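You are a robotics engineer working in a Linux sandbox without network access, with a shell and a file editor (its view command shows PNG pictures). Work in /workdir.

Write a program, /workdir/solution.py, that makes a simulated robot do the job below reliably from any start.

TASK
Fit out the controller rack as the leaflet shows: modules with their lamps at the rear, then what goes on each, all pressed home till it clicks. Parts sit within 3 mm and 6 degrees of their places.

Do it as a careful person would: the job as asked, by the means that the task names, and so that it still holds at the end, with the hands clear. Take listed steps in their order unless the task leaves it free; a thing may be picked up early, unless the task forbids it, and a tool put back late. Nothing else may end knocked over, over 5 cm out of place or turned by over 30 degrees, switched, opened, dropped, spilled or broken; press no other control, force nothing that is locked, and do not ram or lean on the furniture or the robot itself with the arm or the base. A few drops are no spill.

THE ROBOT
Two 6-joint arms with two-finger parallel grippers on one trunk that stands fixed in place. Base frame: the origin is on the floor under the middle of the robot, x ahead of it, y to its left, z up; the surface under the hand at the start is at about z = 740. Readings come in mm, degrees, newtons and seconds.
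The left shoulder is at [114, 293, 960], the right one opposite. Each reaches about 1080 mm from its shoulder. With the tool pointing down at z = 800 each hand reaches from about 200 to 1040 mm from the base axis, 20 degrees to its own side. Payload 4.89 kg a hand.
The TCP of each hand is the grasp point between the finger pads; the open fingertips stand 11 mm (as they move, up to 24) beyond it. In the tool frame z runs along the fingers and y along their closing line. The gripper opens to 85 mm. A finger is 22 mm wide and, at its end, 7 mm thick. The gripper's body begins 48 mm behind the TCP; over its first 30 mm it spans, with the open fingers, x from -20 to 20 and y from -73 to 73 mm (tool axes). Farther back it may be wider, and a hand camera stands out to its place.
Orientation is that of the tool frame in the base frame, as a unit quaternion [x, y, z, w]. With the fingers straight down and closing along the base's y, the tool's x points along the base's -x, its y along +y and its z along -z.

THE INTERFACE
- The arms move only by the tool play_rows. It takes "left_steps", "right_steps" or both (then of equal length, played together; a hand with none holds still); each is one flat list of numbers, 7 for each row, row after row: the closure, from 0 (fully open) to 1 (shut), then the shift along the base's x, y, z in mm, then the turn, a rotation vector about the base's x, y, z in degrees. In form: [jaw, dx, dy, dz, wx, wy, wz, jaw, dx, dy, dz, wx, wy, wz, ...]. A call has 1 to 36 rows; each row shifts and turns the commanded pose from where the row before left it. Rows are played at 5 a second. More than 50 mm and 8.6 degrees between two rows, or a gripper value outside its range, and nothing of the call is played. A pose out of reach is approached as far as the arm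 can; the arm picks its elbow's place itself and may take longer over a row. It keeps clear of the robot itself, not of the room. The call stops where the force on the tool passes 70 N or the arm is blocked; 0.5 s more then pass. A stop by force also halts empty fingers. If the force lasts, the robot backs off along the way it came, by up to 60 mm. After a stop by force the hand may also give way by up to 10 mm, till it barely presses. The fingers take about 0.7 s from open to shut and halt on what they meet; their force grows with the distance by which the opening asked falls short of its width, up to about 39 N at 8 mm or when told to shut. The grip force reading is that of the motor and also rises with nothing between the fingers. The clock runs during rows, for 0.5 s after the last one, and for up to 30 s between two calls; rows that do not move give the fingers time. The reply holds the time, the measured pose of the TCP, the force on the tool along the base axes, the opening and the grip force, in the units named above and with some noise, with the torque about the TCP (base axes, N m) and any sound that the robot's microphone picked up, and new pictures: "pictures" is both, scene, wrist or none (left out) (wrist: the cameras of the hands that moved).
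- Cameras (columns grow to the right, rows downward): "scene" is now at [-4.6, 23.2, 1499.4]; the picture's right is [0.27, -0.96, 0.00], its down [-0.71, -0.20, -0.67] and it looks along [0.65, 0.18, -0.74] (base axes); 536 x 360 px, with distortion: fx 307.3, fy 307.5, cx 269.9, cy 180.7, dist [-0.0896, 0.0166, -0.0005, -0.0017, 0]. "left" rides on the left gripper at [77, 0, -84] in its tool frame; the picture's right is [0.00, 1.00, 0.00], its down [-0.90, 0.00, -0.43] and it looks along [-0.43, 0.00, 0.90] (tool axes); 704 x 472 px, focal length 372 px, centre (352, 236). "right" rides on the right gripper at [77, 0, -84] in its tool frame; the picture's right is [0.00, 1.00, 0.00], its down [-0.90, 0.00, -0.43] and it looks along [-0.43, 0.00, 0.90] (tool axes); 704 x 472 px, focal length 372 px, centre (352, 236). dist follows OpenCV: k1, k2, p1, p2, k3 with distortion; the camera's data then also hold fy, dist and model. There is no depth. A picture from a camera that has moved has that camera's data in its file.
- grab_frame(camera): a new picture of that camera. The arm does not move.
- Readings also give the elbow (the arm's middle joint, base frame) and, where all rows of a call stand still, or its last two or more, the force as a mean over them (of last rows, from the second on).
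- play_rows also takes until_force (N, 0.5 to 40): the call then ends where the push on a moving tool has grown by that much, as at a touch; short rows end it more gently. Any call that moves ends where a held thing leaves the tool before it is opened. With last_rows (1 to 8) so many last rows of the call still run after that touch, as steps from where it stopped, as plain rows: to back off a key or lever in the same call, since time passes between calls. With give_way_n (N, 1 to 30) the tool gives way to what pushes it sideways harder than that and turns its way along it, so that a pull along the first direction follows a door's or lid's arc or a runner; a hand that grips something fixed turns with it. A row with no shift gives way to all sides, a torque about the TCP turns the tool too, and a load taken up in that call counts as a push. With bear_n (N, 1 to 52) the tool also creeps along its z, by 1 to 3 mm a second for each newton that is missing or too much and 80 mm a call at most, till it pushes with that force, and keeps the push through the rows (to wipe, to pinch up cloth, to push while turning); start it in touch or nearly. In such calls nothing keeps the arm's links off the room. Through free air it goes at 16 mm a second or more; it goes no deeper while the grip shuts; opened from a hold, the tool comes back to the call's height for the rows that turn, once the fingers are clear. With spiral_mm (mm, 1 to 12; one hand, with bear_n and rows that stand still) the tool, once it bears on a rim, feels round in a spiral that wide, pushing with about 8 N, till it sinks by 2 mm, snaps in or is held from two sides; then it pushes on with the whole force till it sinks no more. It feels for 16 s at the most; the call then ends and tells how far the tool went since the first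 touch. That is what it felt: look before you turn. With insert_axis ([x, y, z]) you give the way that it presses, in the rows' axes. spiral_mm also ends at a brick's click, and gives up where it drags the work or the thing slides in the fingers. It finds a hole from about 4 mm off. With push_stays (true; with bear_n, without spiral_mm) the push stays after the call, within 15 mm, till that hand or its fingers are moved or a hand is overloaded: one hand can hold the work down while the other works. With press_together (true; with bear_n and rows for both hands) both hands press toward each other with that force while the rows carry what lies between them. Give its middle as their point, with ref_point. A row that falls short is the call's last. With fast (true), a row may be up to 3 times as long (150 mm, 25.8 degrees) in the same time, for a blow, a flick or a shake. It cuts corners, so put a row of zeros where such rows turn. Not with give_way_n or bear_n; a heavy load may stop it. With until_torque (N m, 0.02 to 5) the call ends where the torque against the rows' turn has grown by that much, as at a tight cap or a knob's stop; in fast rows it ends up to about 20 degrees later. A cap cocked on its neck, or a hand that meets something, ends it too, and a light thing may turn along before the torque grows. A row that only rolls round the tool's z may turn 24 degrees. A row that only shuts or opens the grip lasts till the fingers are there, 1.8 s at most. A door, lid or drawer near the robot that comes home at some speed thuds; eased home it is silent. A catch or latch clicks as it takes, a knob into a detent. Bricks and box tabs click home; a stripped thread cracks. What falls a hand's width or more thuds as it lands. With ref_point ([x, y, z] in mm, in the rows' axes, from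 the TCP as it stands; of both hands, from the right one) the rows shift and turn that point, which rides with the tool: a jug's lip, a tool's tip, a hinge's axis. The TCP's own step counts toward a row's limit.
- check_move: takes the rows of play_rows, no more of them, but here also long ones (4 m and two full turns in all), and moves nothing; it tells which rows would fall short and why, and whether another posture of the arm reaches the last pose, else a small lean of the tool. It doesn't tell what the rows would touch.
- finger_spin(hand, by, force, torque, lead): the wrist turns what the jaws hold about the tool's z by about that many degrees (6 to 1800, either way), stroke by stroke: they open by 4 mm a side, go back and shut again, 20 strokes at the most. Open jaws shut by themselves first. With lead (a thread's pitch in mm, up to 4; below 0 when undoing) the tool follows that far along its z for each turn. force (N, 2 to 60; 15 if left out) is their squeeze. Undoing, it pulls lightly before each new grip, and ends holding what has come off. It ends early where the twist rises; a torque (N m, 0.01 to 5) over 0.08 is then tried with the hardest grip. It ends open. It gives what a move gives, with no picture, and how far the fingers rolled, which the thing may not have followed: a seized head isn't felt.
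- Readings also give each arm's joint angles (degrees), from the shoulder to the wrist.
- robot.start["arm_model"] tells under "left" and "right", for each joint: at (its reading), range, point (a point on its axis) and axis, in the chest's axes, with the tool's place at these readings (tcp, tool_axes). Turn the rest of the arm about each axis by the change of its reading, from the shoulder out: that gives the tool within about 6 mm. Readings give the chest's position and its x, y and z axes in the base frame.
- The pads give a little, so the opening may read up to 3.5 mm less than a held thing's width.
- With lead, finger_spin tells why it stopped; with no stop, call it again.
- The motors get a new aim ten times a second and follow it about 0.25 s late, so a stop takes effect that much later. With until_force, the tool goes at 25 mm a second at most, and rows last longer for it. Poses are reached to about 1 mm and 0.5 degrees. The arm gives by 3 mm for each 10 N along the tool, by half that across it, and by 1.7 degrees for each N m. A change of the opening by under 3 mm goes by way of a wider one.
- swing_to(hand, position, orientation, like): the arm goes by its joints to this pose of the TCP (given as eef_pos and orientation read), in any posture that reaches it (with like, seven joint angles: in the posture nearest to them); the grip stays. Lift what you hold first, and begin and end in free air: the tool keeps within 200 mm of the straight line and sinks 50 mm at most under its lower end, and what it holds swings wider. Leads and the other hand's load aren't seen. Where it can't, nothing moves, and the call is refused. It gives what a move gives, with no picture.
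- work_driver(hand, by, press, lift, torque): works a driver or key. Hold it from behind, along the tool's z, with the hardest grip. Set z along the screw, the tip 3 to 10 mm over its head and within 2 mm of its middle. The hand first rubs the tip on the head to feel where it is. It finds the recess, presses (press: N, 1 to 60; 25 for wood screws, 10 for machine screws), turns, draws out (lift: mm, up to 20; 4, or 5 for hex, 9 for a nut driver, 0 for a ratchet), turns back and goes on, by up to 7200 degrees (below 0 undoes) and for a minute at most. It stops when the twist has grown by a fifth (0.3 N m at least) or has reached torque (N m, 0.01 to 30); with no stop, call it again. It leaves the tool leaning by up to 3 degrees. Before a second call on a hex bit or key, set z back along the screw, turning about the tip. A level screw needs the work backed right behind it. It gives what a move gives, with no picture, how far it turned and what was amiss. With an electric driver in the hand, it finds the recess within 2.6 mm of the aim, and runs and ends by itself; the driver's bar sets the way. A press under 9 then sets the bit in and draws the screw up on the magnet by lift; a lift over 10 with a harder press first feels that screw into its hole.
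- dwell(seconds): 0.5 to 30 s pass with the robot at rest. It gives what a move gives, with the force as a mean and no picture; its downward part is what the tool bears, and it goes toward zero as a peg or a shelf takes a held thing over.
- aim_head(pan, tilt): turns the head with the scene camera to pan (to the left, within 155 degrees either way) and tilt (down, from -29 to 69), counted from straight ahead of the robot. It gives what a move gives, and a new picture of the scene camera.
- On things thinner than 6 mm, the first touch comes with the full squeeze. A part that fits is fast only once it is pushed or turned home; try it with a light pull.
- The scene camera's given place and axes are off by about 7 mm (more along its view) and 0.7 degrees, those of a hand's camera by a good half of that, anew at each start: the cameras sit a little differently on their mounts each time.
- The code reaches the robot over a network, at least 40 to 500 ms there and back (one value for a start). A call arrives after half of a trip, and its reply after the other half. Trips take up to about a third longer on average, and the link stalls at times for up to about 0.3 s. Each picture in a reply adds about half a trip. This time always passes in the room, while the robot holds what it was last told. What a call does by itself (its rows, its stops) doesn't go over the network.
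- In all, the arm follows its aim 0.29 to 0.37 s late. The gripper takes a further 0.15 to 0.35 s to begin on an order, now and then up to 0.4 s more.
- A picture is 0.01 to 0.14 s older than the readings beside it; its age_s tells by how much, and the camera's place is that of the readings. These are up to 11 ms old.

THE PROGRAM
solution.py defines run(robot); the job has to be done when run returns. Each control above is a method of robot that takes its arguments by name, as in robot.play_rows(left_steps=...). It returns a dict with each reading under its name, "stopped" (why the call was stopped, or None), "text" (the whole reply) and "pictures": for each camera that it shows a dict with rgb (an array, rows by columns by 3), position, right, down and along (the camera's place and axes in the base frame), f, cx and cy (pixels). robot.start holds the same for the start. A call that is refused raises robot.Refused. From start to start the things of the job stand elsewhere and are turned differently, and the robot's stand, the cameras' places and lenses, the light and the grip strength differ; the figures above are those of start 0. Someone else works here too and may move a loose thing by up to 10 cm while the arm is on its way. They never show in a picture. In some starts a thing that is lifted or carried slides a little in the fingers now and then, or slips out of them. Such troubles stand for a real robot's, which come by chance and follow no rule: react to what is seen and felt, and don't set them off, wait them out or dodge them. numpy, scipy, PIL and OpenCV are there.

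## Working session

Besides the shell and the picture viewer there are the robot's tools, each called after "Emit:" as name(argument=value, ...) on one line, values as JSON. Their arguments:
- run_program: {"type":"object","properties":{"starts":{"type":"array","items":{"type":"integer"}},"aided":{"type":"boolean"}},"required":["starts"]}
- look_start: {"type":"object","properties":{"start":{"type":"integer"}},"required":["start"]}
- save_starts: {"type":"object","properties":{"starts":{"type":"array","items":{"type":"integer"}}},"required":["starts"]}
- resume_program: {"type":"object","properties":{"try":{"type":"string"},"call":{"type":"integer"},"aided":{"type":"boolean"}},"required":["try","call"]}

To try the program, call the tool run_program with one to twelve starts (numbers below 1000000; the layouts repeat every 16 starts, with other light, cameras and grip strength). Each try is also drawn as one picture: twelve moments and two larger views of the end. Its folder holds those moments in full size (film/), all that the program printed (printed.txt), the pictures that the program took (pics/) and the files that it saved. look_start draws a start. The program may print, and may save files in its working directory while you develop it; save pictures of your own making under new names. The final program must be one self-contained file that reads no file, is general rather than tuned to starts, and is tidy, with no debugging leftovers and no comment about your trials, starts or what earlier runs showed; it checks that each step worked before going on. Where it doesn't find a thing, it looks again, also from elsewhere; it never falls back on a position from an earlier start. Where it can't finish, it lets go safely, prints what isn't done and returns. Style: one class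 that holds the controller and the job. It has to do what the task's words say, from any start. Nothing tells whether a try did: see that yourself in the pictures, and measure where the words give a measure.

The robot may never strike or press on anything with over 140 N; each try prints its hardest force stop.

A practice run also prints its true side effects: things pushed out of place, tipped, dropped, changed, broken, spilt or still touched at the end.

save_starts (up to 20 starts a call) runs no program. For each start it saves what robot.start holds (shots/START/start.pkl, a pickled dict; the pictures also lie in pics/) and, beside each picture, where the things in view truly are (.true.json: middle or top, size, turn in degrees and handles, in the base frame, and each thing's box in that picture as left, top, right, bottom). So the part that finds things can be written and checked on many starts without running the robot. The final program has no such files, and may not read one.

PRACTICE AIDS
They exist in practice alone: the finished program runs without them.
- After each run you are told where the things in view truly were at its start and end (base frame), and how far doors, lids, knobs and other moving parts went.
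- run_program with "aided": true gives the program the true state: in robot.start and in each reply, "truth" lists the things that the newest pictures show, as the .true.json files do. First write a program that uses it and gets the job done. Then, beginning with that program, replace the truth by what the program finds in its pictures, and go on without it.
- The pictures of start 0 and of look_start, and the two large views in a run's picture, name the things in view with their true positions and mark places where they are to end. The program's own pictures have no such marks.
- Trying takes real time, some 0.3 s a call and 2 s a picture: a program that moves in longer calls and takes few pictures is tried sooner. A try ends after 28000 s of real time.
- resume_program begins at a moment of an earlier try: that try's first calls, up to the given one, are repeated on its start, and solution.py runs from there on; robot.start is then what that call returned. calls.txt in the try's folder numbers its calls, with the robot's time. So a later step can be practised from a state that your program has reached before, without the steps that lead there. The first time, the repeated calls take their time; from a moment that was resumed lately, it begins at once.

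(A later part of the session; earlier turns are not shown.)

```bash
cd /workdir && cat src/32_fit.py src/38_class.py src/40_motion.py
```

```text
def make_part(name, hue, size, seat, socket=None, module=None):
    """A part with its boxes, its seat in the rack's frame and the marks that tell which way round it is.

    A mark is a cue, a face's normal, and three rows of points on that face: the cue is strong only on the first.
    """
    half, is_module = np.array(size) / 2, socket is not None
    boxes = [(np.eye(4), half)]
    if is_module:
        rim = np.array([socket[0] / 2 + 2.8, socket[1] / 2 + 2.8, SOCKET_DEPTH / 2])
        boxes.append((pose([0, SOCKET_Y, half[2] + rim[2]]), rim))
        lamps = np.array([[[x, y, half[2]] for x in (-5, 0, 5)] for y in (LAMP_Y, 12, -LAMP_Y)])
        label = np.array([[[x, -half[1], z + up] for x in (-5, -2, 2, 5) for up in (-2, 0, 2)]
                          for z in (19.5, -20, -23)])
        marks = [("lamp", Z, lamps), ("print", -Y, label)]
    elif name == "memory cartridge":
        ribs = np.array([[[x, half[1], z * side] for x in (-5, -2, 2, 5) for z in (2, 3.5, 5, 6.5)]
                         for side in (1, -1, -1)])
        marks = [("grain", side * Y, ribs * (1, side, 1)) for side in (-1, 1)]
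    else:
        wires = (-5, 5) if name == "power connector" else np.arange(-12.5, 13, 5)
        holes = np.array([[[half[0], y, z] for y in wires] for z in (2.2, -2.4, 6.8)])
        marks = [("dark", side * X, holes * (side, 1, 1)) for side in (-1, 1)]
    alike = QUARTER_TURNS[length(np.abs(QUARTER_TURNS) @ half - half) < (8 if is_module else 2)]
    return Record(name=name, hue=hue, half=half, is_module=is_module, boxes=boxes, marks=marks, alike=pose(axes=alike),
                  seat=pose(seat), depth=SLOT_DEPTH if is_module else SOCKET_DEPTH, module=module,
                  grasps=grasps_of(size, is_module), frame=None, oriented=False, held=False, given_up=False,
                  seated=False, clicked=False, pressed=False, offset=np.zeros(3), tries=0, bias=np.zeros((3, 3)))


def hover_height(part, home):
    """How high over its target a part is brought: over a seat, clear of the neighbours."""
    return 2 * part.half[2] + part.depth + 10 if home else 22


def parts_of_leaflet():
    """All parts in the order of fitting."""
    modules = [make_part(*module, (x, 0, SLOT_FLOOR + module[2][2] / 2), top[2])
               for x, (module, top) in zip(SLOTS, LEAFLET)]
    tops = [make_part(*top, module.seat[:3, 3] + (0, SOCKET_Y, module.half[2] + top[2][2] / 2), module=module)
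            for module, (_, top) in zip(modules, LEAFLET)]
    return modules + [tops[slot] for slot in FITTING_ORDER]


@cache
def grasps_of(size, is_module):
    """Ways to hold a box: tool poses in its frame, the width gripped, and a cost for a poor hold."""
    half, pad = np.array(size) / 2, np.array([[x, 0, -z] for x in np.arange(-10.5, 11) for z in np.arange(0.5, 38)])
    good_area, offsets, step = (620, (0, 12), 7.5) if is_module else (260, (0, 2, 4, 6, 8, 11, 14), 1.5)
    grasps = []
    for axis, side, angle in product(range(3), (-1, 1), range(0, 360, 15)):
        closing = side * np.eye(3)[axis]
        along = turn(closing, angle) @ (Y if axis == 2 else -Z)
        axes, extent = np.column_stack([np.cross(closing, along), closing, along]), np.abs(along) @ half
        socket = SOCKET_DEPTH * (is_module and axis == 2)
        width, bites = 2 * half[axis] + socket, np.arange(7, min(1.6 * extent, 38), step)
        for offset, bite in product(np.union1d(offsets, np.negative(offsets)), bites):
            tip = axes @ (offset, 0, bite - extent)
            touch = tip + pad @ axes.T
            touch = touch[(np.abs(touch) < half).all(1)]
            if len(touch) > 0.22 * good_area:
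                cost = max(good_area / len(touch), 1) + length(touch.mean(0)) / length(half) + abs(offset) / 40
                grasps.append((pose(tip - tip_reach(width) * along + socket / 2 * Z, axes), width, cost))
    tools, widths, costs = map(np.array, zip(*grasps))
    return Record(tools=tools, widths=widths, costs=costs)


def workable(tools, widths, level):
    """Which of the tool poses, shut to these widths, point downward enough and keep the gripper above the level."""
    good = angle_to(tools[:, :3, 2], -Z) < 63
    for width in np.unique(widths):
        which = np.nonzero(good & (widths == width))[0]
        corners = np.concatenate([apply(frame, CORNERS * half) for frame, half in gripper_boxes(width)])
        good[which] = (tools[which, 2, :3] @ corners.T).min(1, initial=0) + tools[which, 2, 3] > level
    return good


def sunk(frames, half, level):
    """How far the lowest corner of a box at these frames lies under the level."""
    return level - frames[..., 2, 3] + np.abs(frames[..., 2, :3]) @ half


def running_sums(weights):
    """Running sums along the rows of a weight picture and of its magnitude, for outline_sums."""
    sums = np.cumsum(np.dstack([weights, np.abs(weights)]), 1, dtype=np.float32)
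    sums[[0, -1]] = 0
    return sums


def outline_sums(view, sums, frames, half, count=18):
    """The sums of the weights and of their magnitudes within the outline of a box at each frame, as (n, 2)."""
    corners = project(view, apply(frames, CORNERS * half)).astype(np.float32)
    top, height = corners[..., 1].min(1)[:, None], np.ptp(corners[..., 1], axis=1)[:, None]
    rows = top + height * np.linspace(0.5 / count, 1 - 0.5 / count, count, dtype=np.float32)
    start = corners[:, EDGES[:, 0], None]
    way = corners[:, EDGES[:, 1], None] - start
    share = (rows[:, None] - start[..., 1]) / (way[..., 1] + 1e-4)
    crosses, columns = np.abs(share - 0.5) <= 0.5001, start[..., 0] + share * way[..., 0] - 0.5
    left, right = (sample(sums, np.stack([ends, rows], -1), cv2.BORDER_REPLICATE)
                   for ends in (np.where(crosses, columns, 1e6).min(1), np.where(crosses, columns, -1e6).max(1)))
    return (right - left).mean(1) * height


def climb(score, frames, spread, rounds, tries=20, floor=None):
    """Improves each of the frames by random nudges that shrink from round to round; the best come first."""
    random, values = np.random.default_rng(0), score(frames)
    for scale in np.geomspace(1, 0.12, rounds):
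        changes = random.normal(size=(len(frames), tries, 6)) * spread * scale
        trials = nudged(frames[:, None], changes * (random.random(changes.shape) < 0.6))
        if floor is not None:
            trials[..., 2, 3] += np.maximum(sunk(trials, *floor), 0)
        trials = np.concatenate([frames[:, None], trials], 1)
        scores = np.column_stack([values, score(trials[:, 1:].reshape(-1, 4, 4)).reshape(-1, tries)])
        frames, values = trials[np.arange(len(trials)), scores.argmax(1)], scores.max(1)
    return frames[np.argsort(-values)]


def mark_evidence(part, frames, views, screens):
    """How clearly the part's marks show where each of the frames has them: about 1 if so, 0 or less if not."""
    (total, weight), screens = np.zeros((2, len(frames))), grown(screens, 2)
    for view, (cue, normal, rows) in product(views, part.marks):
        points, eye = apply(frames, rows.reshape(-1, 3)), view.frame[:3, 3]
        sight, pixels = eye - points.mean(1), project(view, points).reshape(len(frames), 3, -1, 2)
        behind = hidden(eye, points.reshape(-1, 3), screens).reshape(pixels.shape[:-1])
        values, clear = sample(cue_picture(view, cue), pixels), ((sample(~view.blind, pixels) > 0.99) & ~behind).all(1)
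        facing = (unit(sight) * (frames[:, :3, :3] @ normal)).sum(1)
        worth = np.clip(facing - 0.2, 0, 0.6) * (view.focal / length(sight)) ** 2
        if cue in ("grain", "print"):
            worth *= facing * view.focal / length(sight) > 0.75
        total += worth * ((values[:, 0] - values[:, 1:].mean(1)) * clear).mean(1)
        weight += worth * clear.mean(1)
    return total / (weight + 0.1)


def edge_points(boxes):
    """Points along the edges of boxes, with each edge's direction and the normals of its two faces."""
    points, ways, normals = [], [], []
    for (own, half), (one, two) in product(boxes, CORNERS[EDGES]):
        count = int(np.clip(length((two - one) * half) / 3, 1, 12))
        shares = (np.arange(count) + 0.8) / (count + 0.6)
        points.append(apply(own, (one + np.outer(shares, two - one)) * (half - 0.15)))
        ways += [own[:3, :3] @ (two - one) / 2] * count
        normals += [np.diag(one)[one == two] @ own[:3, :3].T] * count
    return np.concatenate(points), np.array(ways), np.array(normals)


def edge_matches(view, edges, frame, screens, reach):
    """Pairs the edge points in sight with the strongest steps of colour across them, within about reach mm."""
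    points, ways, normals = edges
    posed, eye = apply(frame, points), view.frame[:3, 3]
    sight = unit(eye - posed)
    facing = np.einsum("nfi,ni->nf", normals @ frame[:3, :3].T, sight)
    pixels = project(view, posed)
    along = project(view, posed + ways @ frame[:3, :3].T) - pixels
    across, scale = unit(along)[:, ::-1] * (1, -1), view.focal / length(eye - frame[:3, 3])
    steps = np.arange(-1.6, 1.61, 0.1) * max(reach * scale, 1.5)
    lines = pixels[:, None] + steps[:, None] * across[:, None]
    seen = (facing.max(1) > 0.15) & (length(along) > 0.3 * scale) & (sample(~view.blind, lines).min(1) > 0.99)
    seen &= ~hidden(eye, posed + sight, screens)
    lines, across = lines[seen], across[seen]
    rise = contrast(sample(view.rgb, lines + 0.7 * across[:, None]) - sample(view.rgb, lines - 0.7 * across[:, None]))
    peaks = (rise[:, 1:-1] >= rise[:, :-2]) & (rise[:, 1:-1] >= rise[:, 2:])
    merit = peaks * np.sqrt(rise[:, 1:-1]) * np.exp(-2 * (steps[1:-1] / steps[-1]) ** 2)
    index, best = np.arange(len(rise)), merit.argmax(1) + 1
    before, peak, after = (rise[index, best + shift] for shift in (-1, 0, 1))
    between = np.clip((after - before) / (4 * peak - 2 * (before + after) + 1e-6), -1, 1)
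    offset = steps[best] + (steps[1] - steps[0]) * between
    return Record(view=view, points=points[seen], across=across, scale=scale, outline=facing[seen].min(1) < 0,
                  targets=pixels[seen] + offset[:, None] * across, weights=np.clip(peak / 14, 0, 1) * peaks.any(1))


def snapped(boxes, frame, views, screens, freedom=(4, 4, 4, 8, 8, 8), reaches=(3, 2, 1.2, 1.2)):
    """Fits the boxes' edges to the pictures, nudging the frame about as far as freedom allows along its own axes.

    Also gives the share of the outline that lies on a step of colour.
    """
    edges, change = edge_points(boxes), np.zeros(6)

    def moved(trial):
        return frame @ nudged(np.eye(4), trial * freedom)

    def offsets(trial):
        fitted = moved(trial)
        return [((project(match.view, apply(fitted, match.points)) - match.targets) * match.across).sum(1)
                for match in matches]

    for reach in reaches:
        at = moved(change)
        matches = [edge_matches(view, edges, at, screens + placed(boxes, at), reach) for view in views]
        weights = np.concatenate([match.weights for match in matches])
        pixel = np.concatenate([np.full(len(match.weights), max(0.5, 0.3 * match.scale)) for match in matches])
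        change = least_squares(lambda trial: np.concatenate([np.concatenate(offsets(trial)) * weights / pixel, trial]),
                               change, loss="cauchy", f_scale=reach / 1.2, max_nfev=12).x
    met = (np.abs(np.concatenate(offsets(change))) < 2 * pixel) & (weights > 0.3)
    outline = np.concatenate([match.outline for match in matches])
    return moved(change), met[outline].sum() / (outline.sum() + 3)


def face_points(boxes, eye, step):
    """Points on the faces of the boxes that show from eye, and a little beyond their edges."""
    points = []
    for (own, half), axis, side in product(boxes, range(3), (-1, 1)):
        spans = [[side * size] if index == axis else np.arange(-size - 1.2, size + 1.2, step)
                 for index, size in enumerate(half)]
        face = apply(own, np.stack(np.meshgrid(*spans), -1).reshape(-1, 3))
        points.append(face[unit(eye - face) @ own[:3, axis] * side > 0.1])
    points = np.concatenate(points)
    return points[~hidden(eye, points + 0.5 * unit(eye - points), boxes)]


def slid(part, grip, before, after):
    """The part's frame in the tool's, from how it has moved between two views of the hand's camera, and the match.

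    A part may slide between the pads and turn about their axis; mostly it slides the way that its weight pulls.
    """
    eye = inverse(before.tool @ grip) @ before.frame
    points = face_points(part.boxes, eye[:3, 3], 1.1 if part.is_module else 0.6)
    points = points[sample(~before.blind, project(before, apply(before.tool @ grip, points))) > 0.99]
    pull = unit(-(before.tool[2, :3] + after.tool[2, :3]) * (1, 0, 1))

    def steps_in(view):
        return np.dstack([np.sqrt(contrast(np.gradient(view.rgb, axis=axis)) + 1) for axis in (0, 1)])

    def pattern(view, steps, frames):
        values = sample(steps, project(view, apply(view.tool @ frames, points))).reshape(len(frames), -1)
        return unit(values - values.mean(1, keepdims=True))

    def match(frames):
        return pattern(after, now, frames) @ then

    def score(frames):
        change = difference(grip, frames)
        down = np.maximum(change[:, :3] @ pull, 0)
        odd = length(change[:, :3] - np.outer(down, pull)) / 1.5 + length(change[:, 3:]) / 3
        return match(frames) - 0.02 * odd - 0.001 * down

    now, then = steps_in(after), pattern(before, steps_in(before), grip[None])[0]
    ways = np.concatenate([np.outer(np.arange(-8, 17, 0.8), pull), np.outer(np.arange(-6, 7), np.cross(Y, pull))])
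    starts = pose(ways) @ grip
    best = climb(score, starts[np.argsort(-score(starts))[:3]], (1.5, 0, 1.5, 0, 3, 0), 12)[0]
    return best, match(best[None])[0]


class Job:
    """The controller and the job."""

    def __init__(self, robot):
        self.robot, self.reply, self.clicks = robot, robot.start, 0
        self.bases = {hand: np.add(robot.start["chest position"], robot.start["arm_model"][hand]["point"][0])
                      for hand in SIDE}
        self.hand, self.closure = "right", dict.fromkeys(SIDE, 0.0)
        self.hues, self.gains = hue_table(), {}
        self.mounts = dict.fromkeys([*SIDE, "scene"], np.zeros(7))
        self.level, self.racks = BENCH_LEVEL, {}
        self.rack = self.heading = self.bench = self.wall = self.board = self.leaflet = self.bare = self.clutter = None
        self.overview, self.trouble, self.carrying = [], None, None
        self.parts, self.random = parts_of_leaflet(), np.random.default_rng(0)

    # ------------------------------------------------------------------ the arms

    def tool(self, hand):
        return pose(self.reply[f"{hand}_eef_pos"], Rotation.from_quat(self.reply[f"{hand}_orientation"]).as_matrix())

    def force(self):
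        return np.array(self.reply[f"{self.hand}_force"])

    def width(self, hand):
        return float(np.clip(self.reply[f"{hand}_grip_width"], 0, FULL_OPENING))

    def posture(self, hand, tools):
        """Solves the arm for tool poses: whether it reaches them, its azimuth and roll, and balls that cover it."""
        side, base = SIDE[hand], self.bases[hand]
        along = tools[:, :3, 2]
        wrist = tools[:, :3, 3] - WRIST_TO_TCP * along
        radius = np.maximum(length((wrist - base)[:, :2]), WRIST_OFFSET)
        azimuth = np.arctan2(*(wrist - base)[:, 1::-1].T) + side * np.arcsin(WRIST_OFFSET / radius)
        ahead = np.stack([np.cos(azimuth), np.sin(azimuth), 0 * azimuth], 1)
        across = np.cross(Z, ahead)
        link = np.cross(along, across)
        bend, link = length(link), unit(link)
        middle = wrist - WRIST_LINK * link
        end = middle + side * (WRIST_OFFSET - 7) * across
        out, up = ((end - base) * ahead).sum(1), (end - base)[:, 2]
        span = np.hypot(out, up)
        rise = np.arctan2(up, out) + np.arccos(
            np.clip((UPPER_ARM ** 2 + span ** 2 - FOREARM ** 2) / (2 * UPPER_ARM * span), -1, 1))
        elbow = base + UPPER_ARM * (np.cos(rise)[:, None] * ahead + np.sin(rise)[:, None] * Z)
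        nose = -tools[:, :3, 0]
        roll = np.degrees(np.arctan2(-(np.cross(link, nose) * along).sum(1), (link * nose).sum(1)))
        balls = [(wrist + 60 * along, 42), (wrist + 20 * along, 45), (wrist - 20 * along, 50), (wrist - 50 * link, 50),
                 (middle - 12 * link, 58), ((middle + end) / 2, 62), (end + side * 13 * across, 70),
                 (elbow, 62), (elbow - side * 130 * across, 62)]
        balls += [(end + (elbow - end) * share, 62) for share in (0.15, 0.3, 0.5, 0.75)]
        reaches = (radius > 200) & (span > 260) & (span < 803) & (out > 60) & (bend > 0.4) & (np.abs(roll) < 171)
        reaches &= (-side * np.degrees(azimuth) < 50) & (length(middle[:, :2]) > 255) & (length(wrist[:, :2]) > 255)
        return Record(reaches=reaches, azimuth=np.degrees(azimuth), roll=roll,
                      centres=np.stack([ball[0] for ball in balls], 1), radii=np.array([ball[1] for ball in balls]))

    def arm_gaps(self, hand, tools, boxes):
        """The arm's room from the boxes, beyond a margin; far below zero where it doesn't reach."""
        arm = self.posture(hand, tools)
        gaps = (point_gaps(arm.centres, boxes).min(2) - arm.radii).min(1) - 10
        return np.where(arm.reaches, gaps, -1000)

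    def gaps(self, hand, tools, riders, boxes):
        """The least room that the arm and what rides on the tool have at each of the tool poses."""
        gaps = self.arm_gaps(hand, tools, boxes)
        worth = gaps > -100
        gaps[worth] = np.minimum(gaps[worth], box_gaps(tools[worth], riders, boxes))
        return gaps

    def glide(self, hand, start, end, step=42.0, spin=7.8):
        """Poses from start (left out) to end, turning the way that the wrist's range allows."""
        arm = self.posture(hand, np.array([start, end]))
        (lean0, yaw0), (lean1, yaw1) = lean_and_yaw(start[:3, :3]), lean_and_yaw(end[:3, :3])
        near = arm.azimuth + arm.roll
        yaw0, yaw1 = near + wrapped(np.array([yaw0, yaw1]) - near)
        if length(difference(start, end)[3:]) < 6:
            yaw1 = yaw0 + wrapped(yaw1 - yaw0)
        swing = np.hypot(length(lean1 - lean0), yaw1 - yaw0) + 0.3 * min(length(lean1 - lean0), abs(yaw1 - yaw0))
        count = int(max(length(end[:3, 3] - start[:3, 3]) / step, swing / spin)) + 1
        share = np.arange(1, count + 1) / count
        return pose(start[:3, 3] + np.outer(share, end[:3, 3] - start[:3, 3]),
                    tool_axes(lean0 + np.outer(share, lean1 - lean0), yaw0 + share * (yaw1 - yaw0)))

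    def route(self, hand, start, goal, riders, boxes):
        """The corners of a free way from start to goal, as low as may be; None if there is none.

        Straight above its ends the way may be as tight as they are; the farther from there, the more room it needs.
        """
        ends = self.gaps(hand, np.array([start, goal]), riders, boxes)
        if ends[1] < -100:
            return None

        def free(corners):
            path = np.concatenate([self.glide(hand, a, b, 14.0, 6.0) for a, b in zip([start] + corners, corners)])
            away = length(path[:, None, :2, 3] - np.array([start[:2, 3], goal[:2, 3]]))
            away += length(path[:, None, :3, :3] - np.array([start[:3, :3], goal[:3, :3]])).sum(-1) * 30
            needed = np.where(away < 2, ends - 1.5, np.maximum(ends - 1.5, 0) + away / 7).min(1).clip(max=9)
            rolls = self.posture(hand, np.concatenate([[start], path])).roll
            if np.abs(np.diff(rolls)).max() > 90 or (self.arm_gaps(hand, path, boxes) < needed).any():
                return False
            return (box_gaps(path, riders, boxes) >= needed).all()

        return next(filter(free, self.ways(hand, start, goal)), None)

    def ways(self, hand, start, goal):
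        """Ways from start to goal as lists of corners, the plainest first."""
        def up_from(tool, height, inward=0):
            """Straight up as far as the arm reaches, then on to the full height that much nearer to the shoulder."""
            tools = pose(np.outer(np.linspace(0, max(height - tool[2, 3], 0), 12), Z)) @ tool
            top = tools[np.cumprod(self.posture(hand, tools[1:]).reaches).sum()]
            nearer = pose(inward * unit((self.bases[hand] - tool[:3, 3]) * (1, 1, 0))) @ tools[-1]
            return [top, nearer] if inward else [top]

        yield [goal]
        heights = min(start[2, 3], goal[2, 3]) + np.array([25, 50, 80, 110, 150, 200, 270])
        for (first, last), height in product([(0, 0), (80, 0), (0, 80), (80, 80), (170, 170)], heights):
            yield [*up_from(start, height, first), *up_from(goal, height, last)[::-1], goal]
        middle = (start[:3, 3] + goal[:3, 3]) / 2
        upright = [tool_axes(np.zeros(3), lean_and_yaw(tool[:3, :3])[1]) for tool in (start, goal)]
        for height, (back, aside) in product(heights[2:], [(0, 0), (90, 0), (90, 100), (180, 60), (0, 120)]):
            via = middle[0] - back, middle[1] - aside * np.sign(middle[1] - 50), max(height, self.level + 150)
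            for axes in ([start[:3, :3], goal[:3, :3]], upright):
                yield [*up_from(start, height), *pose(via, axes), *up_from(goal, height), goal]

    def listen(self):
        """Counts the clicks. After a pop, no part that was pressed home can be trusted to be so."""
        heard = " ".join(line for line in self.reply["text"].splitlines() if line.startswith("heard"))
        self.clicks += "snap" in heard or "click" in heard
        if "pop" in heard:
            for part in self.parts:
                part.clicked = False

    def play(self, hand, changes, **options):
        """Plays rows of shifts and turns with the fingers as last told; False if the call was stopped."""
        rows = [[self.closure[hand], *change] for change in np.asarray(changes, float).tolist()]
        for first in range(0, len(rows), 36):
            self.reply = self.robot.play_rows(**{f"{hand}_steps": sum(rows[first:first + 36], [])}, **options)
            self.listen()
            if self.reply["stopped"]:
                return False
        return True

    def move(self, hand, corners, step=42.0, **options):
        """Moves straight from corner to corner; False if stopped or left short."""
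        at, changes = self.tool(hand), []
        for corner in corners:
            if length(difference(at, corner)) < 0.05:
                continue
            path = np.concatenate([[at], self.glide(hand, at, corner, step)])
            changes += [*difference(path[:-1], path[1:]), np.zeros(6)]
            at = corner
        if changes and not self.play(hand, changes, **options):
            return False
        if not options and length(difference(self.tool(hand), at)) > 4:
            self.play(hand, np.zeros((2, 6)))
        return length(difference(self.tool(hand), at)) < 8

    def set_fingers(self, hand, opening):
        self.closure[hand] = float(np.clip(1 - opening / FULL_OPENING, 0, 1))
        return self.play(hand, np.zeros((3, 6)))

    def travel(self, hand, goal, load=(), boxes=None):
        """Takes a free way to the goal, with the load's boxes riding on the tool; False if it didn't get there."""
        riders = gripper_boxes(self.width(hand)) + list(load)
        corners = self.route(hand, self.tool(hand), goal, riders, self.obstacles() if boxes is None else boxes)
        return corners is not None and self.move(hand, corners)

    def parking(self, hand):
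        return pose(self.bases[hand] + ([270, -110, 170] if hand == "left" else [330, -30, 140]), DOWN)

    def parked_arm(self, working):
        """Boxes round the other arm, once it is parked."""
        other = "left" if working == "right" else "right"
        tool = self.parking(other)
        arm = self.posture(other, tool[None])
        links = [(pose(centre), np.full(3, radius)) for centre, radius in zip(arm.centres[0], arm.radii)]
        return links + [block((-65, -80, -170), (110, 80, 30), tool)]

    def use(self, hand):
        """Makes room for this hand by parking the other."""
        other = "left" if hand == "right" else "right"
        if length(self.tool(other)[:3, 3] - self.parking(other)[:3, 3]) > 30:
            self.travel(other, self.parking(other))
        self.hand, self.rack = hand, self.racks.get(hand, self.rack)
        self.level = self.rack[2, 3]
```

```bash
cd /workdir && cat src/50_find.py src/60_look.py
```

```text
    # ------------------------------------------------------------------ pictures

    def view_of(self, camera, picture, opening=FULL_OPENING):
        """A picture with its colours sorted and its camera's place; a hand's own fingers are marked as blind."""
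        rgb, focal = picture["rgb"], picture["f"]
        centre = np.array([picture["cx"], picture["cy"]]) - 0.5
        if np.any(picture.get("dist", 0)):
            lens = np.array([[focal, 0, centre[0]], [0, focal, centre[1]], [0, 0, 1]])
            rgb = cv2.undistort(rgb, lens, np.array(picture["dist"], float))
        soft = cv2.GaussianBlur(rgb.astype(np.float32), (0, 0), 0.7) * self.gains.get(camera, 1)
        bench = bench_colour(soft, 0 if camera in self.gains else 0.3)
        if bench is not None:
            soft *= BENCH_RGB / bench
            self.gains.setdefault(camera, BENCH_RGB / bench)
        axes = Rotation.from_matrix(np.transpose([picture["right"], picture["down"], picture["along"]])).as_matrix()
        return self.mounted(Record(camera=camera, rgb=soft, labels=colour_labels(soft, self.hues), opening=opening,
                                   given=pose(picture["position"], axes), given_focal=focal, centre=centre))

    def mounted(self, view):
        """Puts a view's camera where it is known to sit on its mount."""
        mount = self.mounts[view.camera]
        view.frame, view.focal = view.given @ nudged(np.eye(4), mount[:6]), view.given_focal + mount[6]
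        view.tool = view.given @ inverse(pose(CAMERA_PLACE, CAMERA_AXES))
        fingers = placed(finger_boxes(view.opening), view.tool) if view.camera in SIDE else []
        view.blind = covered(view, fingers, 1.5)
        return view

    def calibrate(self, hand, sightings):
        """Finds the rack and the camera's place on the hand together, from views of the contact pads."""
        start = sightings[-1][1].rack

        def misfits(guess):
            rack = nudged(start, [*guess[:3], 0, 0, guess[3]])
            errors = [guess[4:] / (15, 15, 40, 2, 2, 2, 5)]
            for view, seen in sightings:
                camera = Record(frame=view.given @ nudged(np.eye(4), guess[4:10]), centre=view.centre,
                                focal=view.given_focal + guess[10])
                errors.append((project(camera, apply(rack, seen.pads)) - seen.pixels).ravel())
            return np.concatenate(errors)

        fit = least_squares(misfits, np.zeros(11), loss="soft_l1", f_scale=0.4)
        self.mounts[hand], self.racks[hand] = fit.x[4:], nudged(start, [*fit.x[:3], 0, 0, fit.x[3]])
        self.rack, self.level = self.racks[hand], self.racks[hand][2, 3]
        return np.median(np.abs(fit.fun[7:])) < 0.6

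    # ------------------------------------------------------------------ the bench and what stands on it

    def bench_grid(self, step, low=(-330, -520), high=(520, 900)):
        """Points on the bench top's level round the rack, as (ahead, left, 3)."""
        ahead, left = np.meshgrid(*(np.arange(a, b, step) for a, b in zip(low, high)), indexing="ij")
        return apply(self.rack, np.stack([-left, ahead, 0 * left], -1).reshape(-1, 3)).reshape(*left.shape, 3)

    def fit_fixture(self, views, box, starts, inside, outside):
        """The frame on the bench at which a box covers most of one colour and least of others."""
        sums = [running_sums((labelled(view, inside) - 4.0 * labelled(view, *outside)) * ~view.blind) for view in views]

        def score(frames):
            return sum(outline_sums(view, table, frames @ box[0], box[1], 60)[:, 0] for view, table in zip(views, sums))

        scores = np.concatenate([score(some) for some in np.array_split(starts, 12)])
        return climb(score, starts[np.argsort(-scores)[:6]], (25, 25, 0, 0, 0, 5), 14)[0]

    def map_bench(self, views):
        """Measures how far the bench top goes, and where the wall at its left end, the board and the leaflet stand."""
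        grid = self.bench_grid(5)
        tops = sum(sample(labelled(view, "bench", "board") & ~view.blind, project(view, grid)) * view.focal ** 4
                   for view in views)
        sights = sum(sample(~view.blind, project(view, grid)) * view.focal ** 4 for view in views)
        top = cv2.morphologyEx((tops > 0.4 * sights).astype(np.uint8), cv2.MORPH_OPEN, np.ones((5, 5)))
        inner = apply(inverse(self.rack), grid[top > 0])
        self.bench = np.percentile(inner[:, :2], 0.02, 0), np.percentile(inner[:, :2], 99.98, 0)
        arm = self.posture("left", self.parking("left")[None])
        self.wall = min(self.bench[0][0], (apply(inverse(self.rack), arm.centres[0])[:, 0] - arm.radii).min() - 45)
        spots, yaws = self.bench_grid(50)[..., None, :], turn(Z, np.arange(0, 180, 15))
        starts = pose(spots, yaws @ self.rack[:3, :3]).reshape(-1, 4, 4)
        self.board = self.fit_fixture(views, BOARD, starts, "board", ["bench"])
        spots, yaws = self.bench_grid(30, (80, -100), (330, 400))[..., None, :], turn(Z, [-15, 0, 15])
        starts = pose(spots, yaws @ self.rack[:3, :3]).reshape(-1, 4, 4)
        self.leaflet = self.fit_fixture(views, LEAFLET_SHEET, starts, "grey", ["bench", "board"])
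        near = [view for view in views if view.camera in SIDE]
        self.leaflet = snapped([LEAFLET_SHEET], self.leaflet, near, [], (10, 10, 0, 0, 0, 3), (10, 6, 3))[0]

    def map_clutter(self, views):
        """Notes where the bench top is seen to be bare, and where something unknown lies on it."""
        grid = self.bench_grid(8).reshape(-1, 3) + 4 * Z
        known = grown(self.screens(), 5)
        bare, sights = np.zeros((2, len(grid)))
        for view in views:
            pixels = project(view, grid)
            seen = sample(~view.blind & ~covered(view, known), pixels) * (length(grid - view.frame[:3, 3]) < 600)
            bare += seen * sample(labelled(view, "bench"), pixels)
            sights += seen
        self.bare = grid[(sights > 0.9) & (bare > 0.7 * sights)] - 4 * Z
        self.clutter = grid[(sights > 0.9) & (bare < 0.35 * sights) & self.on_bench(grid, 12)] - 4 * Z

    def on_bench(self, points, margin=0.0):
        inner = (points - self.rack[:3, 3]) @ self.rack[:3, :2]
        return ((inner > self.bench[0] + margin) & (inner < self.bench[1] - margin)).all(-1)

    def part_boxes(self, but=None):
        return [box for part in self.parts if part is not but and part.frame is not None
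                for box in placed(part.boxes, part.frame)]

    def screens(self, but=None):
        """What may hide a part from the camera."""
        fixtures = placed(RACK[:2], self.rack) + placed(LEAFLET_STAND, self.leaflet)
        return self.part_boxes(but) + fixtures + placed([BOARD], pose(-0.7 * Z) @ self.board)

    # ------------------------------------------------------------------ finding parts

    def weights(self, part, view):
        """+1 where a picture has the part's colour and nothing else accounts for it, -1 on bare bench or board."""
        others = [other for other in self.parts if other is not part and other.frame is not None]
        known = placed({"grey": RACK, "yellow": RACK[-1:]}.get(part.hue, []), self.rack)
        known += placed(LEAFLET_STAND, self.leaflet)
        for other in others:
            if part.hue in ("grey", other.hue):
                known += placed(other.boxes, other.frame)
            elif part.hue == "green" and other.is_module:
                known += placed([LAMPS] if other.seated else other.boxes, other.frame)
        hued = labelled(view, part.hue, "lamp") if part.hue in ("grey", "green") else labelled(view, part.hue)
        own, bare = hued & ~covered(view, known, 1.5), labelled(view, "bench", "board")
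        if part.hue == "grey":
            rows, columns = np.nonzero(own)
            own[rows, columns] = self.on_bench(on_level(view, np.column_stack([columns, rows]), self.level), 8)
        vivid = labelled(view, "red", "yellow", "blue")
        foreign = 0.4 * (~hued & (vivid | (not part.is_module)) & ~covered(view, self.screens(part)))
        return (own - np.maximum(bare, foreign)).astype(np.float32) * ~view.blind

    def fill(self, part, frame, views):
        """How well the outline at this frame is filled with the part's colour (-1 to 1), and the share that tells."""
        colour = seen = area = 0
        board = placed([BOARD], self.board)
        for view in views:
            outline = covered(view, [(frame, part.half - 1)])
            if hidden(view.frame[:3, 3], apply(frame, CORNERS * (part.half - 2)), board).any():
                outline &= ~covered(view, board, 1)
            weights = self.weights(part, view)[outline]
            corners = np.clip(project(view, apply(frame, CORNERS * (part.half - 1))), -2e4, 2e4).astype(np.float32)
            colour, seen = colour + weights.sum(), seen + np.abs(weights).sum()
            area += cv2.contourArea(cv2.convexHull(corners))
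        return colour / (seen + 1), seen / (area + 1)

    def in_sight(self, point, views, most=6):
        """The nearest views that have the point in their picture."""
        showing = [view for view in views if length(view.frame[:3, 3] - point) < 560
                   and (np.abs(project(view, point) - view.centre) < view.centre).all()]
        return sorted(showing, key=lambda view: length(view.frame[:3, 3] - point))[:most]

    def likely_places(self, part, views):
        """The places where the views agree best on the part's colour."""
        grid = self.bench_grid(7)[..., None, :] + np.outer(np.arange(6, 120, 11), Z)
        votes, voices = np.zeros((2,) + grid.shape[:3], np.float32)
        for view in views:
            if not hasattr(view, "cells"):
                view.cells = project(view, grid).astype(np.float32)
            vote = sample(self.weights(part, view), view.cells)
            votes += vote
            voices += np.abs(vote)
        blur = 0.075 * np.cbrt(part.half.prod()) * np.array([1, 1, 0.5])
        agreement = ndimage.gaussian_filter(np.maximum(votes / (voices + 1), -0.2), blur, mode="nearest")
        agreement *= self.on_bench(grid) * np.linspace(1, 0.8, grid.shape[2])
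        places = []
        while agreement.max() > 0.2 and len(places) < 5:
            places.append(grid[np.unravel_index(agreement.argmax(), agreement.shape)])
            agreement[length((grid - places[-1]) * (1, 1, 0.5)) < length(part.half) + 8] = 0
        return places

    def laid_flat(self, part, frame, slack):
        """The part's frames when flat on the bench or the board, as far as they are within slack mm of this one."""
        upward = np.abs(frame[2, :3]) > np.cos(np.radians(1.6 * slack))
        up = frame[:3, :3] @ (upward * np.sign(frame[2, :3]))
        rises = self.level + part.half @ upward + np.array([0, BOARD_HEIGHT]) - frame[2, 3]
        return [nudged(frame, [0, 0, rise, *unit(np.cross(up, Z)) * angle_to(up, Z)])
                for rise in rises if upward.any() and abs(rise) < slack]

    def rested(self, part, frame, support, views, give):
        """Lays a fitted part flat and fits it again within about give mm, unless its edges then match far worse."""
        for flat in self.laid_flat(part, frame, 2.5):
            upward = np.abs(flat[2, :3]) > 0.9
            lying = snapped(part.boxes, flat, views, self.screens(part), np.concatenate([~upward, upward]) * give)
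            if lying[1] > support - 0.2:
                return lying
        return frame, support

    def fit_part(self, part, views, place, known=None):
        """The part's frame near a place, the quality of the fit, and how clearly its marks show."""
        views = self.in_sight(place, views)
        if not views:
            return Record(frame=None, quality=0, evidence=0)
        sums, screens = [running_sums(self.weights(part, view)) for view in views], self.screens(part)
        floor, size = (part.half, self.level - 0.5), length(part.half)

        def score(frames):
            return sum(outline_sums(view, table, frames, part.half)[:, 0] for view, table in zip(views, sums))

        def refined(frame):
            fits = [snapped(part.boxes[:1], at, views, screens) for at in [frame, *self.laid_flat(part, frame, 7)]]
            variants = max(fits, key=lambda fit: fit[1])[0] @ part.alike
            odds = mark_evidence(part, variants, views, screens) + 0.05 * variants[:, 2, 2]
            likely = variants[odds >= odds.max() - 0.3] if part.is_module else variants[[odds.argmax()]]
            fit = max((snapped(part.boxes, variant, views, screens) for variant in likely), key=lambda fit: fit[1])
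            frame, support = self.rested(part, *fit, views, 3)
            fill, seen = self.fill(part, frame, views)
            quality = min(support, fill + 0.25 if seen > 0.1 else part.hue == "grey") * (sunk(frame, *floor) < 4)
            return Record(frame=frame, quality=quality, evidence=mark_evidence(part, frame[None], views, screens)[0])

        best = Record(frame=None, quality=0, evidence=0) if known is None else refined(known)
        if best.quality < 0.8:
            resting = turn(Z, np.arange(0, 180, 15))[:, None] @ [np.eye(3), turn(X, 90), turn(Y, 90)]
            axes = np.concatenate([resting.reshape(-1, 3, 3), Rotation.random(40, random_state=0).as_matrix()])
            starts = pose(place + np.concatenate([[0 * Z], 0.2 * size * CORNERS])[:, None], axes).reshape(-1, 4, 4)
            starts[:, 2, 3] += np.maximum(sunk(starts, *floor), 0)
            starts = climb(score, starts[np.argsort(-score(starts))[:40]], [0.2 * size] * 3 + [14] * 3, 5, 12, floor)
            found = climb(score, starts[:8], [0.1 * size] * 3 + [8] * 3, 9, 24, floor)[0]
            best = max(best, refined(found), key=lambda fit: fit.quality)
        return best

    def adopt(self, part, fit):
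        """Takes over a fit if it is good enough; otherwise the part's place is unknown."""
        part.frame, part.oriented = fit.frame if fit.quality > 0.55 else None, fit.evidence > 0.3
        return part.frame is not None

    def detect(self, views):
        """Looks in the views for the parts whose places aren't known: big before small, clear before doubtful."""
        for least in (0.8, 0):
            for part in sorted(self.missing(), key=lambda part: -part.half.prod()):
                best = Record(frame=None, quality=0, evidence=0)
                for place in self.likely_places(part, views):
                    best = max(best, self.fit_part(part, views, place), key=lambda fit: fit.quality)
                    if best.quality > 0.8:
                        break
                if best.quality >= least:
                    self.adopt(part, best)

    def missing(self):
        return [part for part in self.parts if part.frame is None and not part.held]

    def loose(self):
        return [part for part in self.parts if part.frame is not None and not part.seated]

    def review(self, views):
        """Forgets the loose parts that the views show to be gone from their places; False if there were any."""
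        gone = []
        for part in self.loose():
            fill, seen = self.fill(part, part.frame, self.in_sight(part.frame[:3, 3], views))
            if seen > 0.3 and fill < 0.25:
                gone.append(part)
        for part in gone:
            self.lose(part)
        return not gone

    def lose(self, part, near=None):
        self.trouble = part.frame[:3, 3] if near is None else near
        part.frame, part.seated, part.clicked, part.held = None, False, False, False

    # ------------------------------------------------------------------ looking

    def obstacles(self, but=None):
        """The bench, the wall at its left end, the fixtures, the parts, and a layer where a missing part may stand."""
        (left, near), (right, far) = self.bench
        wall = block((self.wall - 200, -1200, -700), (self.wall + (20 if self.clutter is None else 0), far, 1200))
        boxes = placed([block((left, near, -80), (right, far, 0)), wall] + RACK, self.rack)
        boxes += placed(LEAFLET_STAND, self.leaflet) + placed([BOARD], self.board)
        if any(part is not but and not part.given_up for part in self.missing()):
            boxes.append(self.low_air())
        return boxes + self.part_boxes(but)

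    def low_air(self):
        return block((*self.bench[0], 0), (*self.bench[1], PART_HEIGHT), self.rack)

    def picture(self):
        picture = self.robot.grab_frame(camera=self.hand)["pictures"][self.hand]
        return self.view_of(self.hand, picture, self.width(self.hand))

    def rise(self):
        """Goes straight up till the fingers are above everything that may stand on the bench."""
        boxes = placed(gripper_boxes(self.width(self.hand)), self.tool(self.hand))
        short = max(sunk(frame, half, self.level + PART_HEIGHT + 15) for frame, half in boxes)
        if short > 3:
            self.lift(short)

    def look_at(self, point, distance, heading, slant, hands=None, part=None):
        """A view of a point, as near as may be to the heading and the slant from straight down, or None."""
        headings, slants, extras = np.array(list(product(range(-180, 180, 15), (0, 13, 26, 38, 50), (0, 40, 100)))).T
        axes = turn(Z, heading + headings) @ turn(Y, CAMERA_SLANT - slants) @ DOWN
        eyes = point - (distance + extras)[:, None] * (axes @ CAMERA_AXES[:, 2])
        tools = pose(eyes - axes @ CAMERA_PLACE, axes)
        costs = np.abs(headings) / 2 + np.abs(slants - slant) + extras / 3
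        if part is not None:
            spots, screens = apply(part.frame, 0.8 * CORNERS * part.half), self.screens(part)
            costs += [150 * hidden(eye, spots, screens).mean() for eye in eyes]
        choices = []
        for hand in hands or self.racks:
            boxes = self.obstacles() + [self.low_air()] + self.parked_arm(hand)
            room = self.gaps(hand, tools, gripper_boxes(FULL_OPENING), boxes)
            choices += [(cost + 25 * (hand != self.hand) + 25 * (hand == "right"), index, hand)
                        for index, cost in enumerate(costs) if room[index] > 12]
        for _, index, hand in sorted(choices)[:4]:
            self.use(hand)
            self.rise()
            if self.width(hand) < FULL_OPENING - 3:
                self.set_fingers(hand, FULL_OPENING)
            if self.travel(hand, tools[index], boxes=self.obstacles() + [self.low_air()]):
                return self.picture()
        return None

    def views_of(self, wishes, **options):
        views = [self.look_at(*wish, **options) for wish in wishes]
        return [view for view in views if view is not None]

    def on_rack(self, ahead, left, up=0):
        return apply(self.rack, [[-left, ahead, up]])[0]

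    def find_rack(self):
        """Looks over the bench from high up till the rack shows, and maps what stands round it."""
        views = [self.view_of(camera, picture) for camera, picture in self.robot.start["pictures"].items()]
        self.move("left", [self.parking("left")])
        for ahead, left in product((540, 400, 680), (-100, -380, 0)):
            self.move("right", [pose([ahead, left, self.level + 320], DOWN)])
            view = self.picture()
            seen = rack_in(view, self.level)
            if seen is not None:
                self.rack, self.heading = seen.rack, np.degrees(np.arctan2(seen.rack[1, 1], seen.rack[0, 1]))
                self.overview = [view, self.view_of("scene", self.robot.aim_head(pan=20, tilt=45)["pictures"]["scene"])]
                self.overview += [view for view in views if view.camera == "scene"]
                self.map_bench(self.overview)
                return True
        return False

    def calibrate_hand(self, hand):
        """Views the contact pads from several sides, till the rack and the hand's camera are both pinned down."""
        views = []
        for turned, enough in [(0, 6), (25, 5)]:
            wishes = [(self.on_rack(10, left, SLOT_FLOOR), distance, self.heading + heading + turned, slant)
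                      for left, distance, heading, slant in RACK_VIEWS]
            views += self.views_of(wishes, hands=[hand])
            sightings = [(view, seen) for view in views if (seen := rack_in(view, self.level, self.rack)) is not None]
            if len(sightings) >= enough and self.calibrate(hand, sightings):
                break
        self.overview += views
        for view in self.overview:
            self.mounted(view)
        return hand in self.racks

    def survey(self, twist=0):
        """Looks for the missing parts: round the last trouble, then all over the bench, then from other sides."""
        first = self.clutter is None
        rounds = [[(self.on_rack(ahead, left), 330, self.heading + heading + turned + twist, slant + steeper)
                   for ahead, left, heading, slant in spots]
                  for spots, turned, steeper in [(PARTS_SIDE, 0, 0), (PARTS_SIDE, 100, 20), (OTHER_SIDE, 0, 0)]]
        if self.trouble is not None:
            spot = np.array([*self.trouble[:2], self.level + 25])
            rounds.insert(0, [(spot, 300, self.heading + heading + twist, slant)
                              for heading, slant in [(60, 38), (0, 13), (-70, 38)]])
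        views = []
        for wishes in rounds:
            views += self.views_of(wishes)
            if first:
                self.map_bench(views + self.overview)
            self.review(views)
            self.detect(views)
            if all(part.given_up for part in self.missing()):
                break
        for part in self.parts:
            part.given_up = part.frame is None and not part.held
        if first:
            self.map_clutter(views + [view for view in self.overview if view.camera in SIDE])
            self.overview.clear()

    def examine(self, part):
        """Views a part closely till it is clear how it lies; False if it or a neighbour isn't where it was."""
        views, place = [], part.frame[:3, 3]
        face = part.frame[:3, :3] @ part.marks[0][1]
        facing = np.degrees(np.arctan2(face[1], face[0])) if abs(face[2]) < 0.7 else self.heading + 20
        facing = self.heading + wrapped(2 * (facing - self.heading)) / 2
        aside = -1 if facing > self.heading else 1
        for heading, slant in [(0, 50), (70 * aside, 26), (180, 50), (-70 * aside, 38), (25, 38), (125 * aside, 50)]:
            views += self.views_of([(place, 200 + part.half[2], facing + heading, slant)], part=part)
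            if len(views) >= 2:
                if not self.review(views):
                    return False
                if not self.adopt(part, self.fit_part(part, views, place, part.frame)):
                    self.lose(part, place)
                    return False
                if part.oriented:
                    break
        return True

    def lamp_offset(self, module, views):
        """How far a seated module's lamps are from their place, in the rack's axes; None if they don't show."""
        spots = [[x, LAMP_Y + y, module.half[2] + 1] for y in (0, -4.5, 4.5) for x in (-5, 0, 5)]
        lamps = [(view, cue_picture(view, "lamp")) for view in views]

        def score(frames):
            cues = np.array([sample(lit, project(view, apply(self.rack @ frames, spots))) for view, lit in lamps])
            return (cues[..., :3].mean(2) - cues[..., 3:].mean(2)).min(0) + cues[..., :3].min(2).mean(0)

        starts = pose(list(product(range(-12, 13), range(-8, 9), range(-1, 10)))) @ module.seat
        best = climb(score, starts[np.argsort(-score(starts))[:4]], (0.6, 0.6, 1, 0, 0, 0), 8)[0]
        return best[:3, 3] - module.seat[:3, 3] if score(best[None])[0] > 0.6 else None

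    def top_offset(self, part, views):
        """How far what is seated on a module is from its place, in the rack's axes; None if it doesn't show."""
        screens = self.screens(part)
        starts = [self.rack @ pose(lean * part.module.offset + up * Z) @ part.seat for lean in (0, 1) for up in (0, 5)]
        frame, support = max((snapped(part.boxes, start, views, screens, (1, 1, 3, 3, 3, 2)) for start in starts),
                             key=lambda fit: fit[1] - 0.05 * part.clicked * fit[0][2, 3])
        there = support > 0.45 and self.fill(part, frame, views)[0] > 0.25
        return (inverse(self.rack) @ frame - part.seat)[:3, 3] if there else None

    def inspect(self):
        """Measures how the parts in the rack sit; those that show in neither of two pairs of views count as lost.

        What stands on a module may hide its lamps, and tells better than they do how both sit.
        """
        unseen = [part for part in self.parts if part.seated]
        for heading, left in [(0, 70), (40, 50)]:
            views = self.views_of([(self.on_rack(15, side * left, 90), 235, self.heading + heading, 13)
                                   for side in (-1, 1)], hands=[self.hand])
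            for part in unseen if len(views) == 2 else []:
                offset = self.lamp_offset(part, views) if part.is_module else self.top_offset(part, views)
                for met in [] if offset is None else [part] if part.is_module else [part, part.module]:
                    met.offset = offset if met is part else offset * (0.8, 0.8, 0)
                    met.frame = self.rack @ pose(met.offset) @ met.seat
                    unseen = [other for other in unseen if other is not met]
            if not unseen:
                break
        for part in unseen:
            self.lose(part)
```

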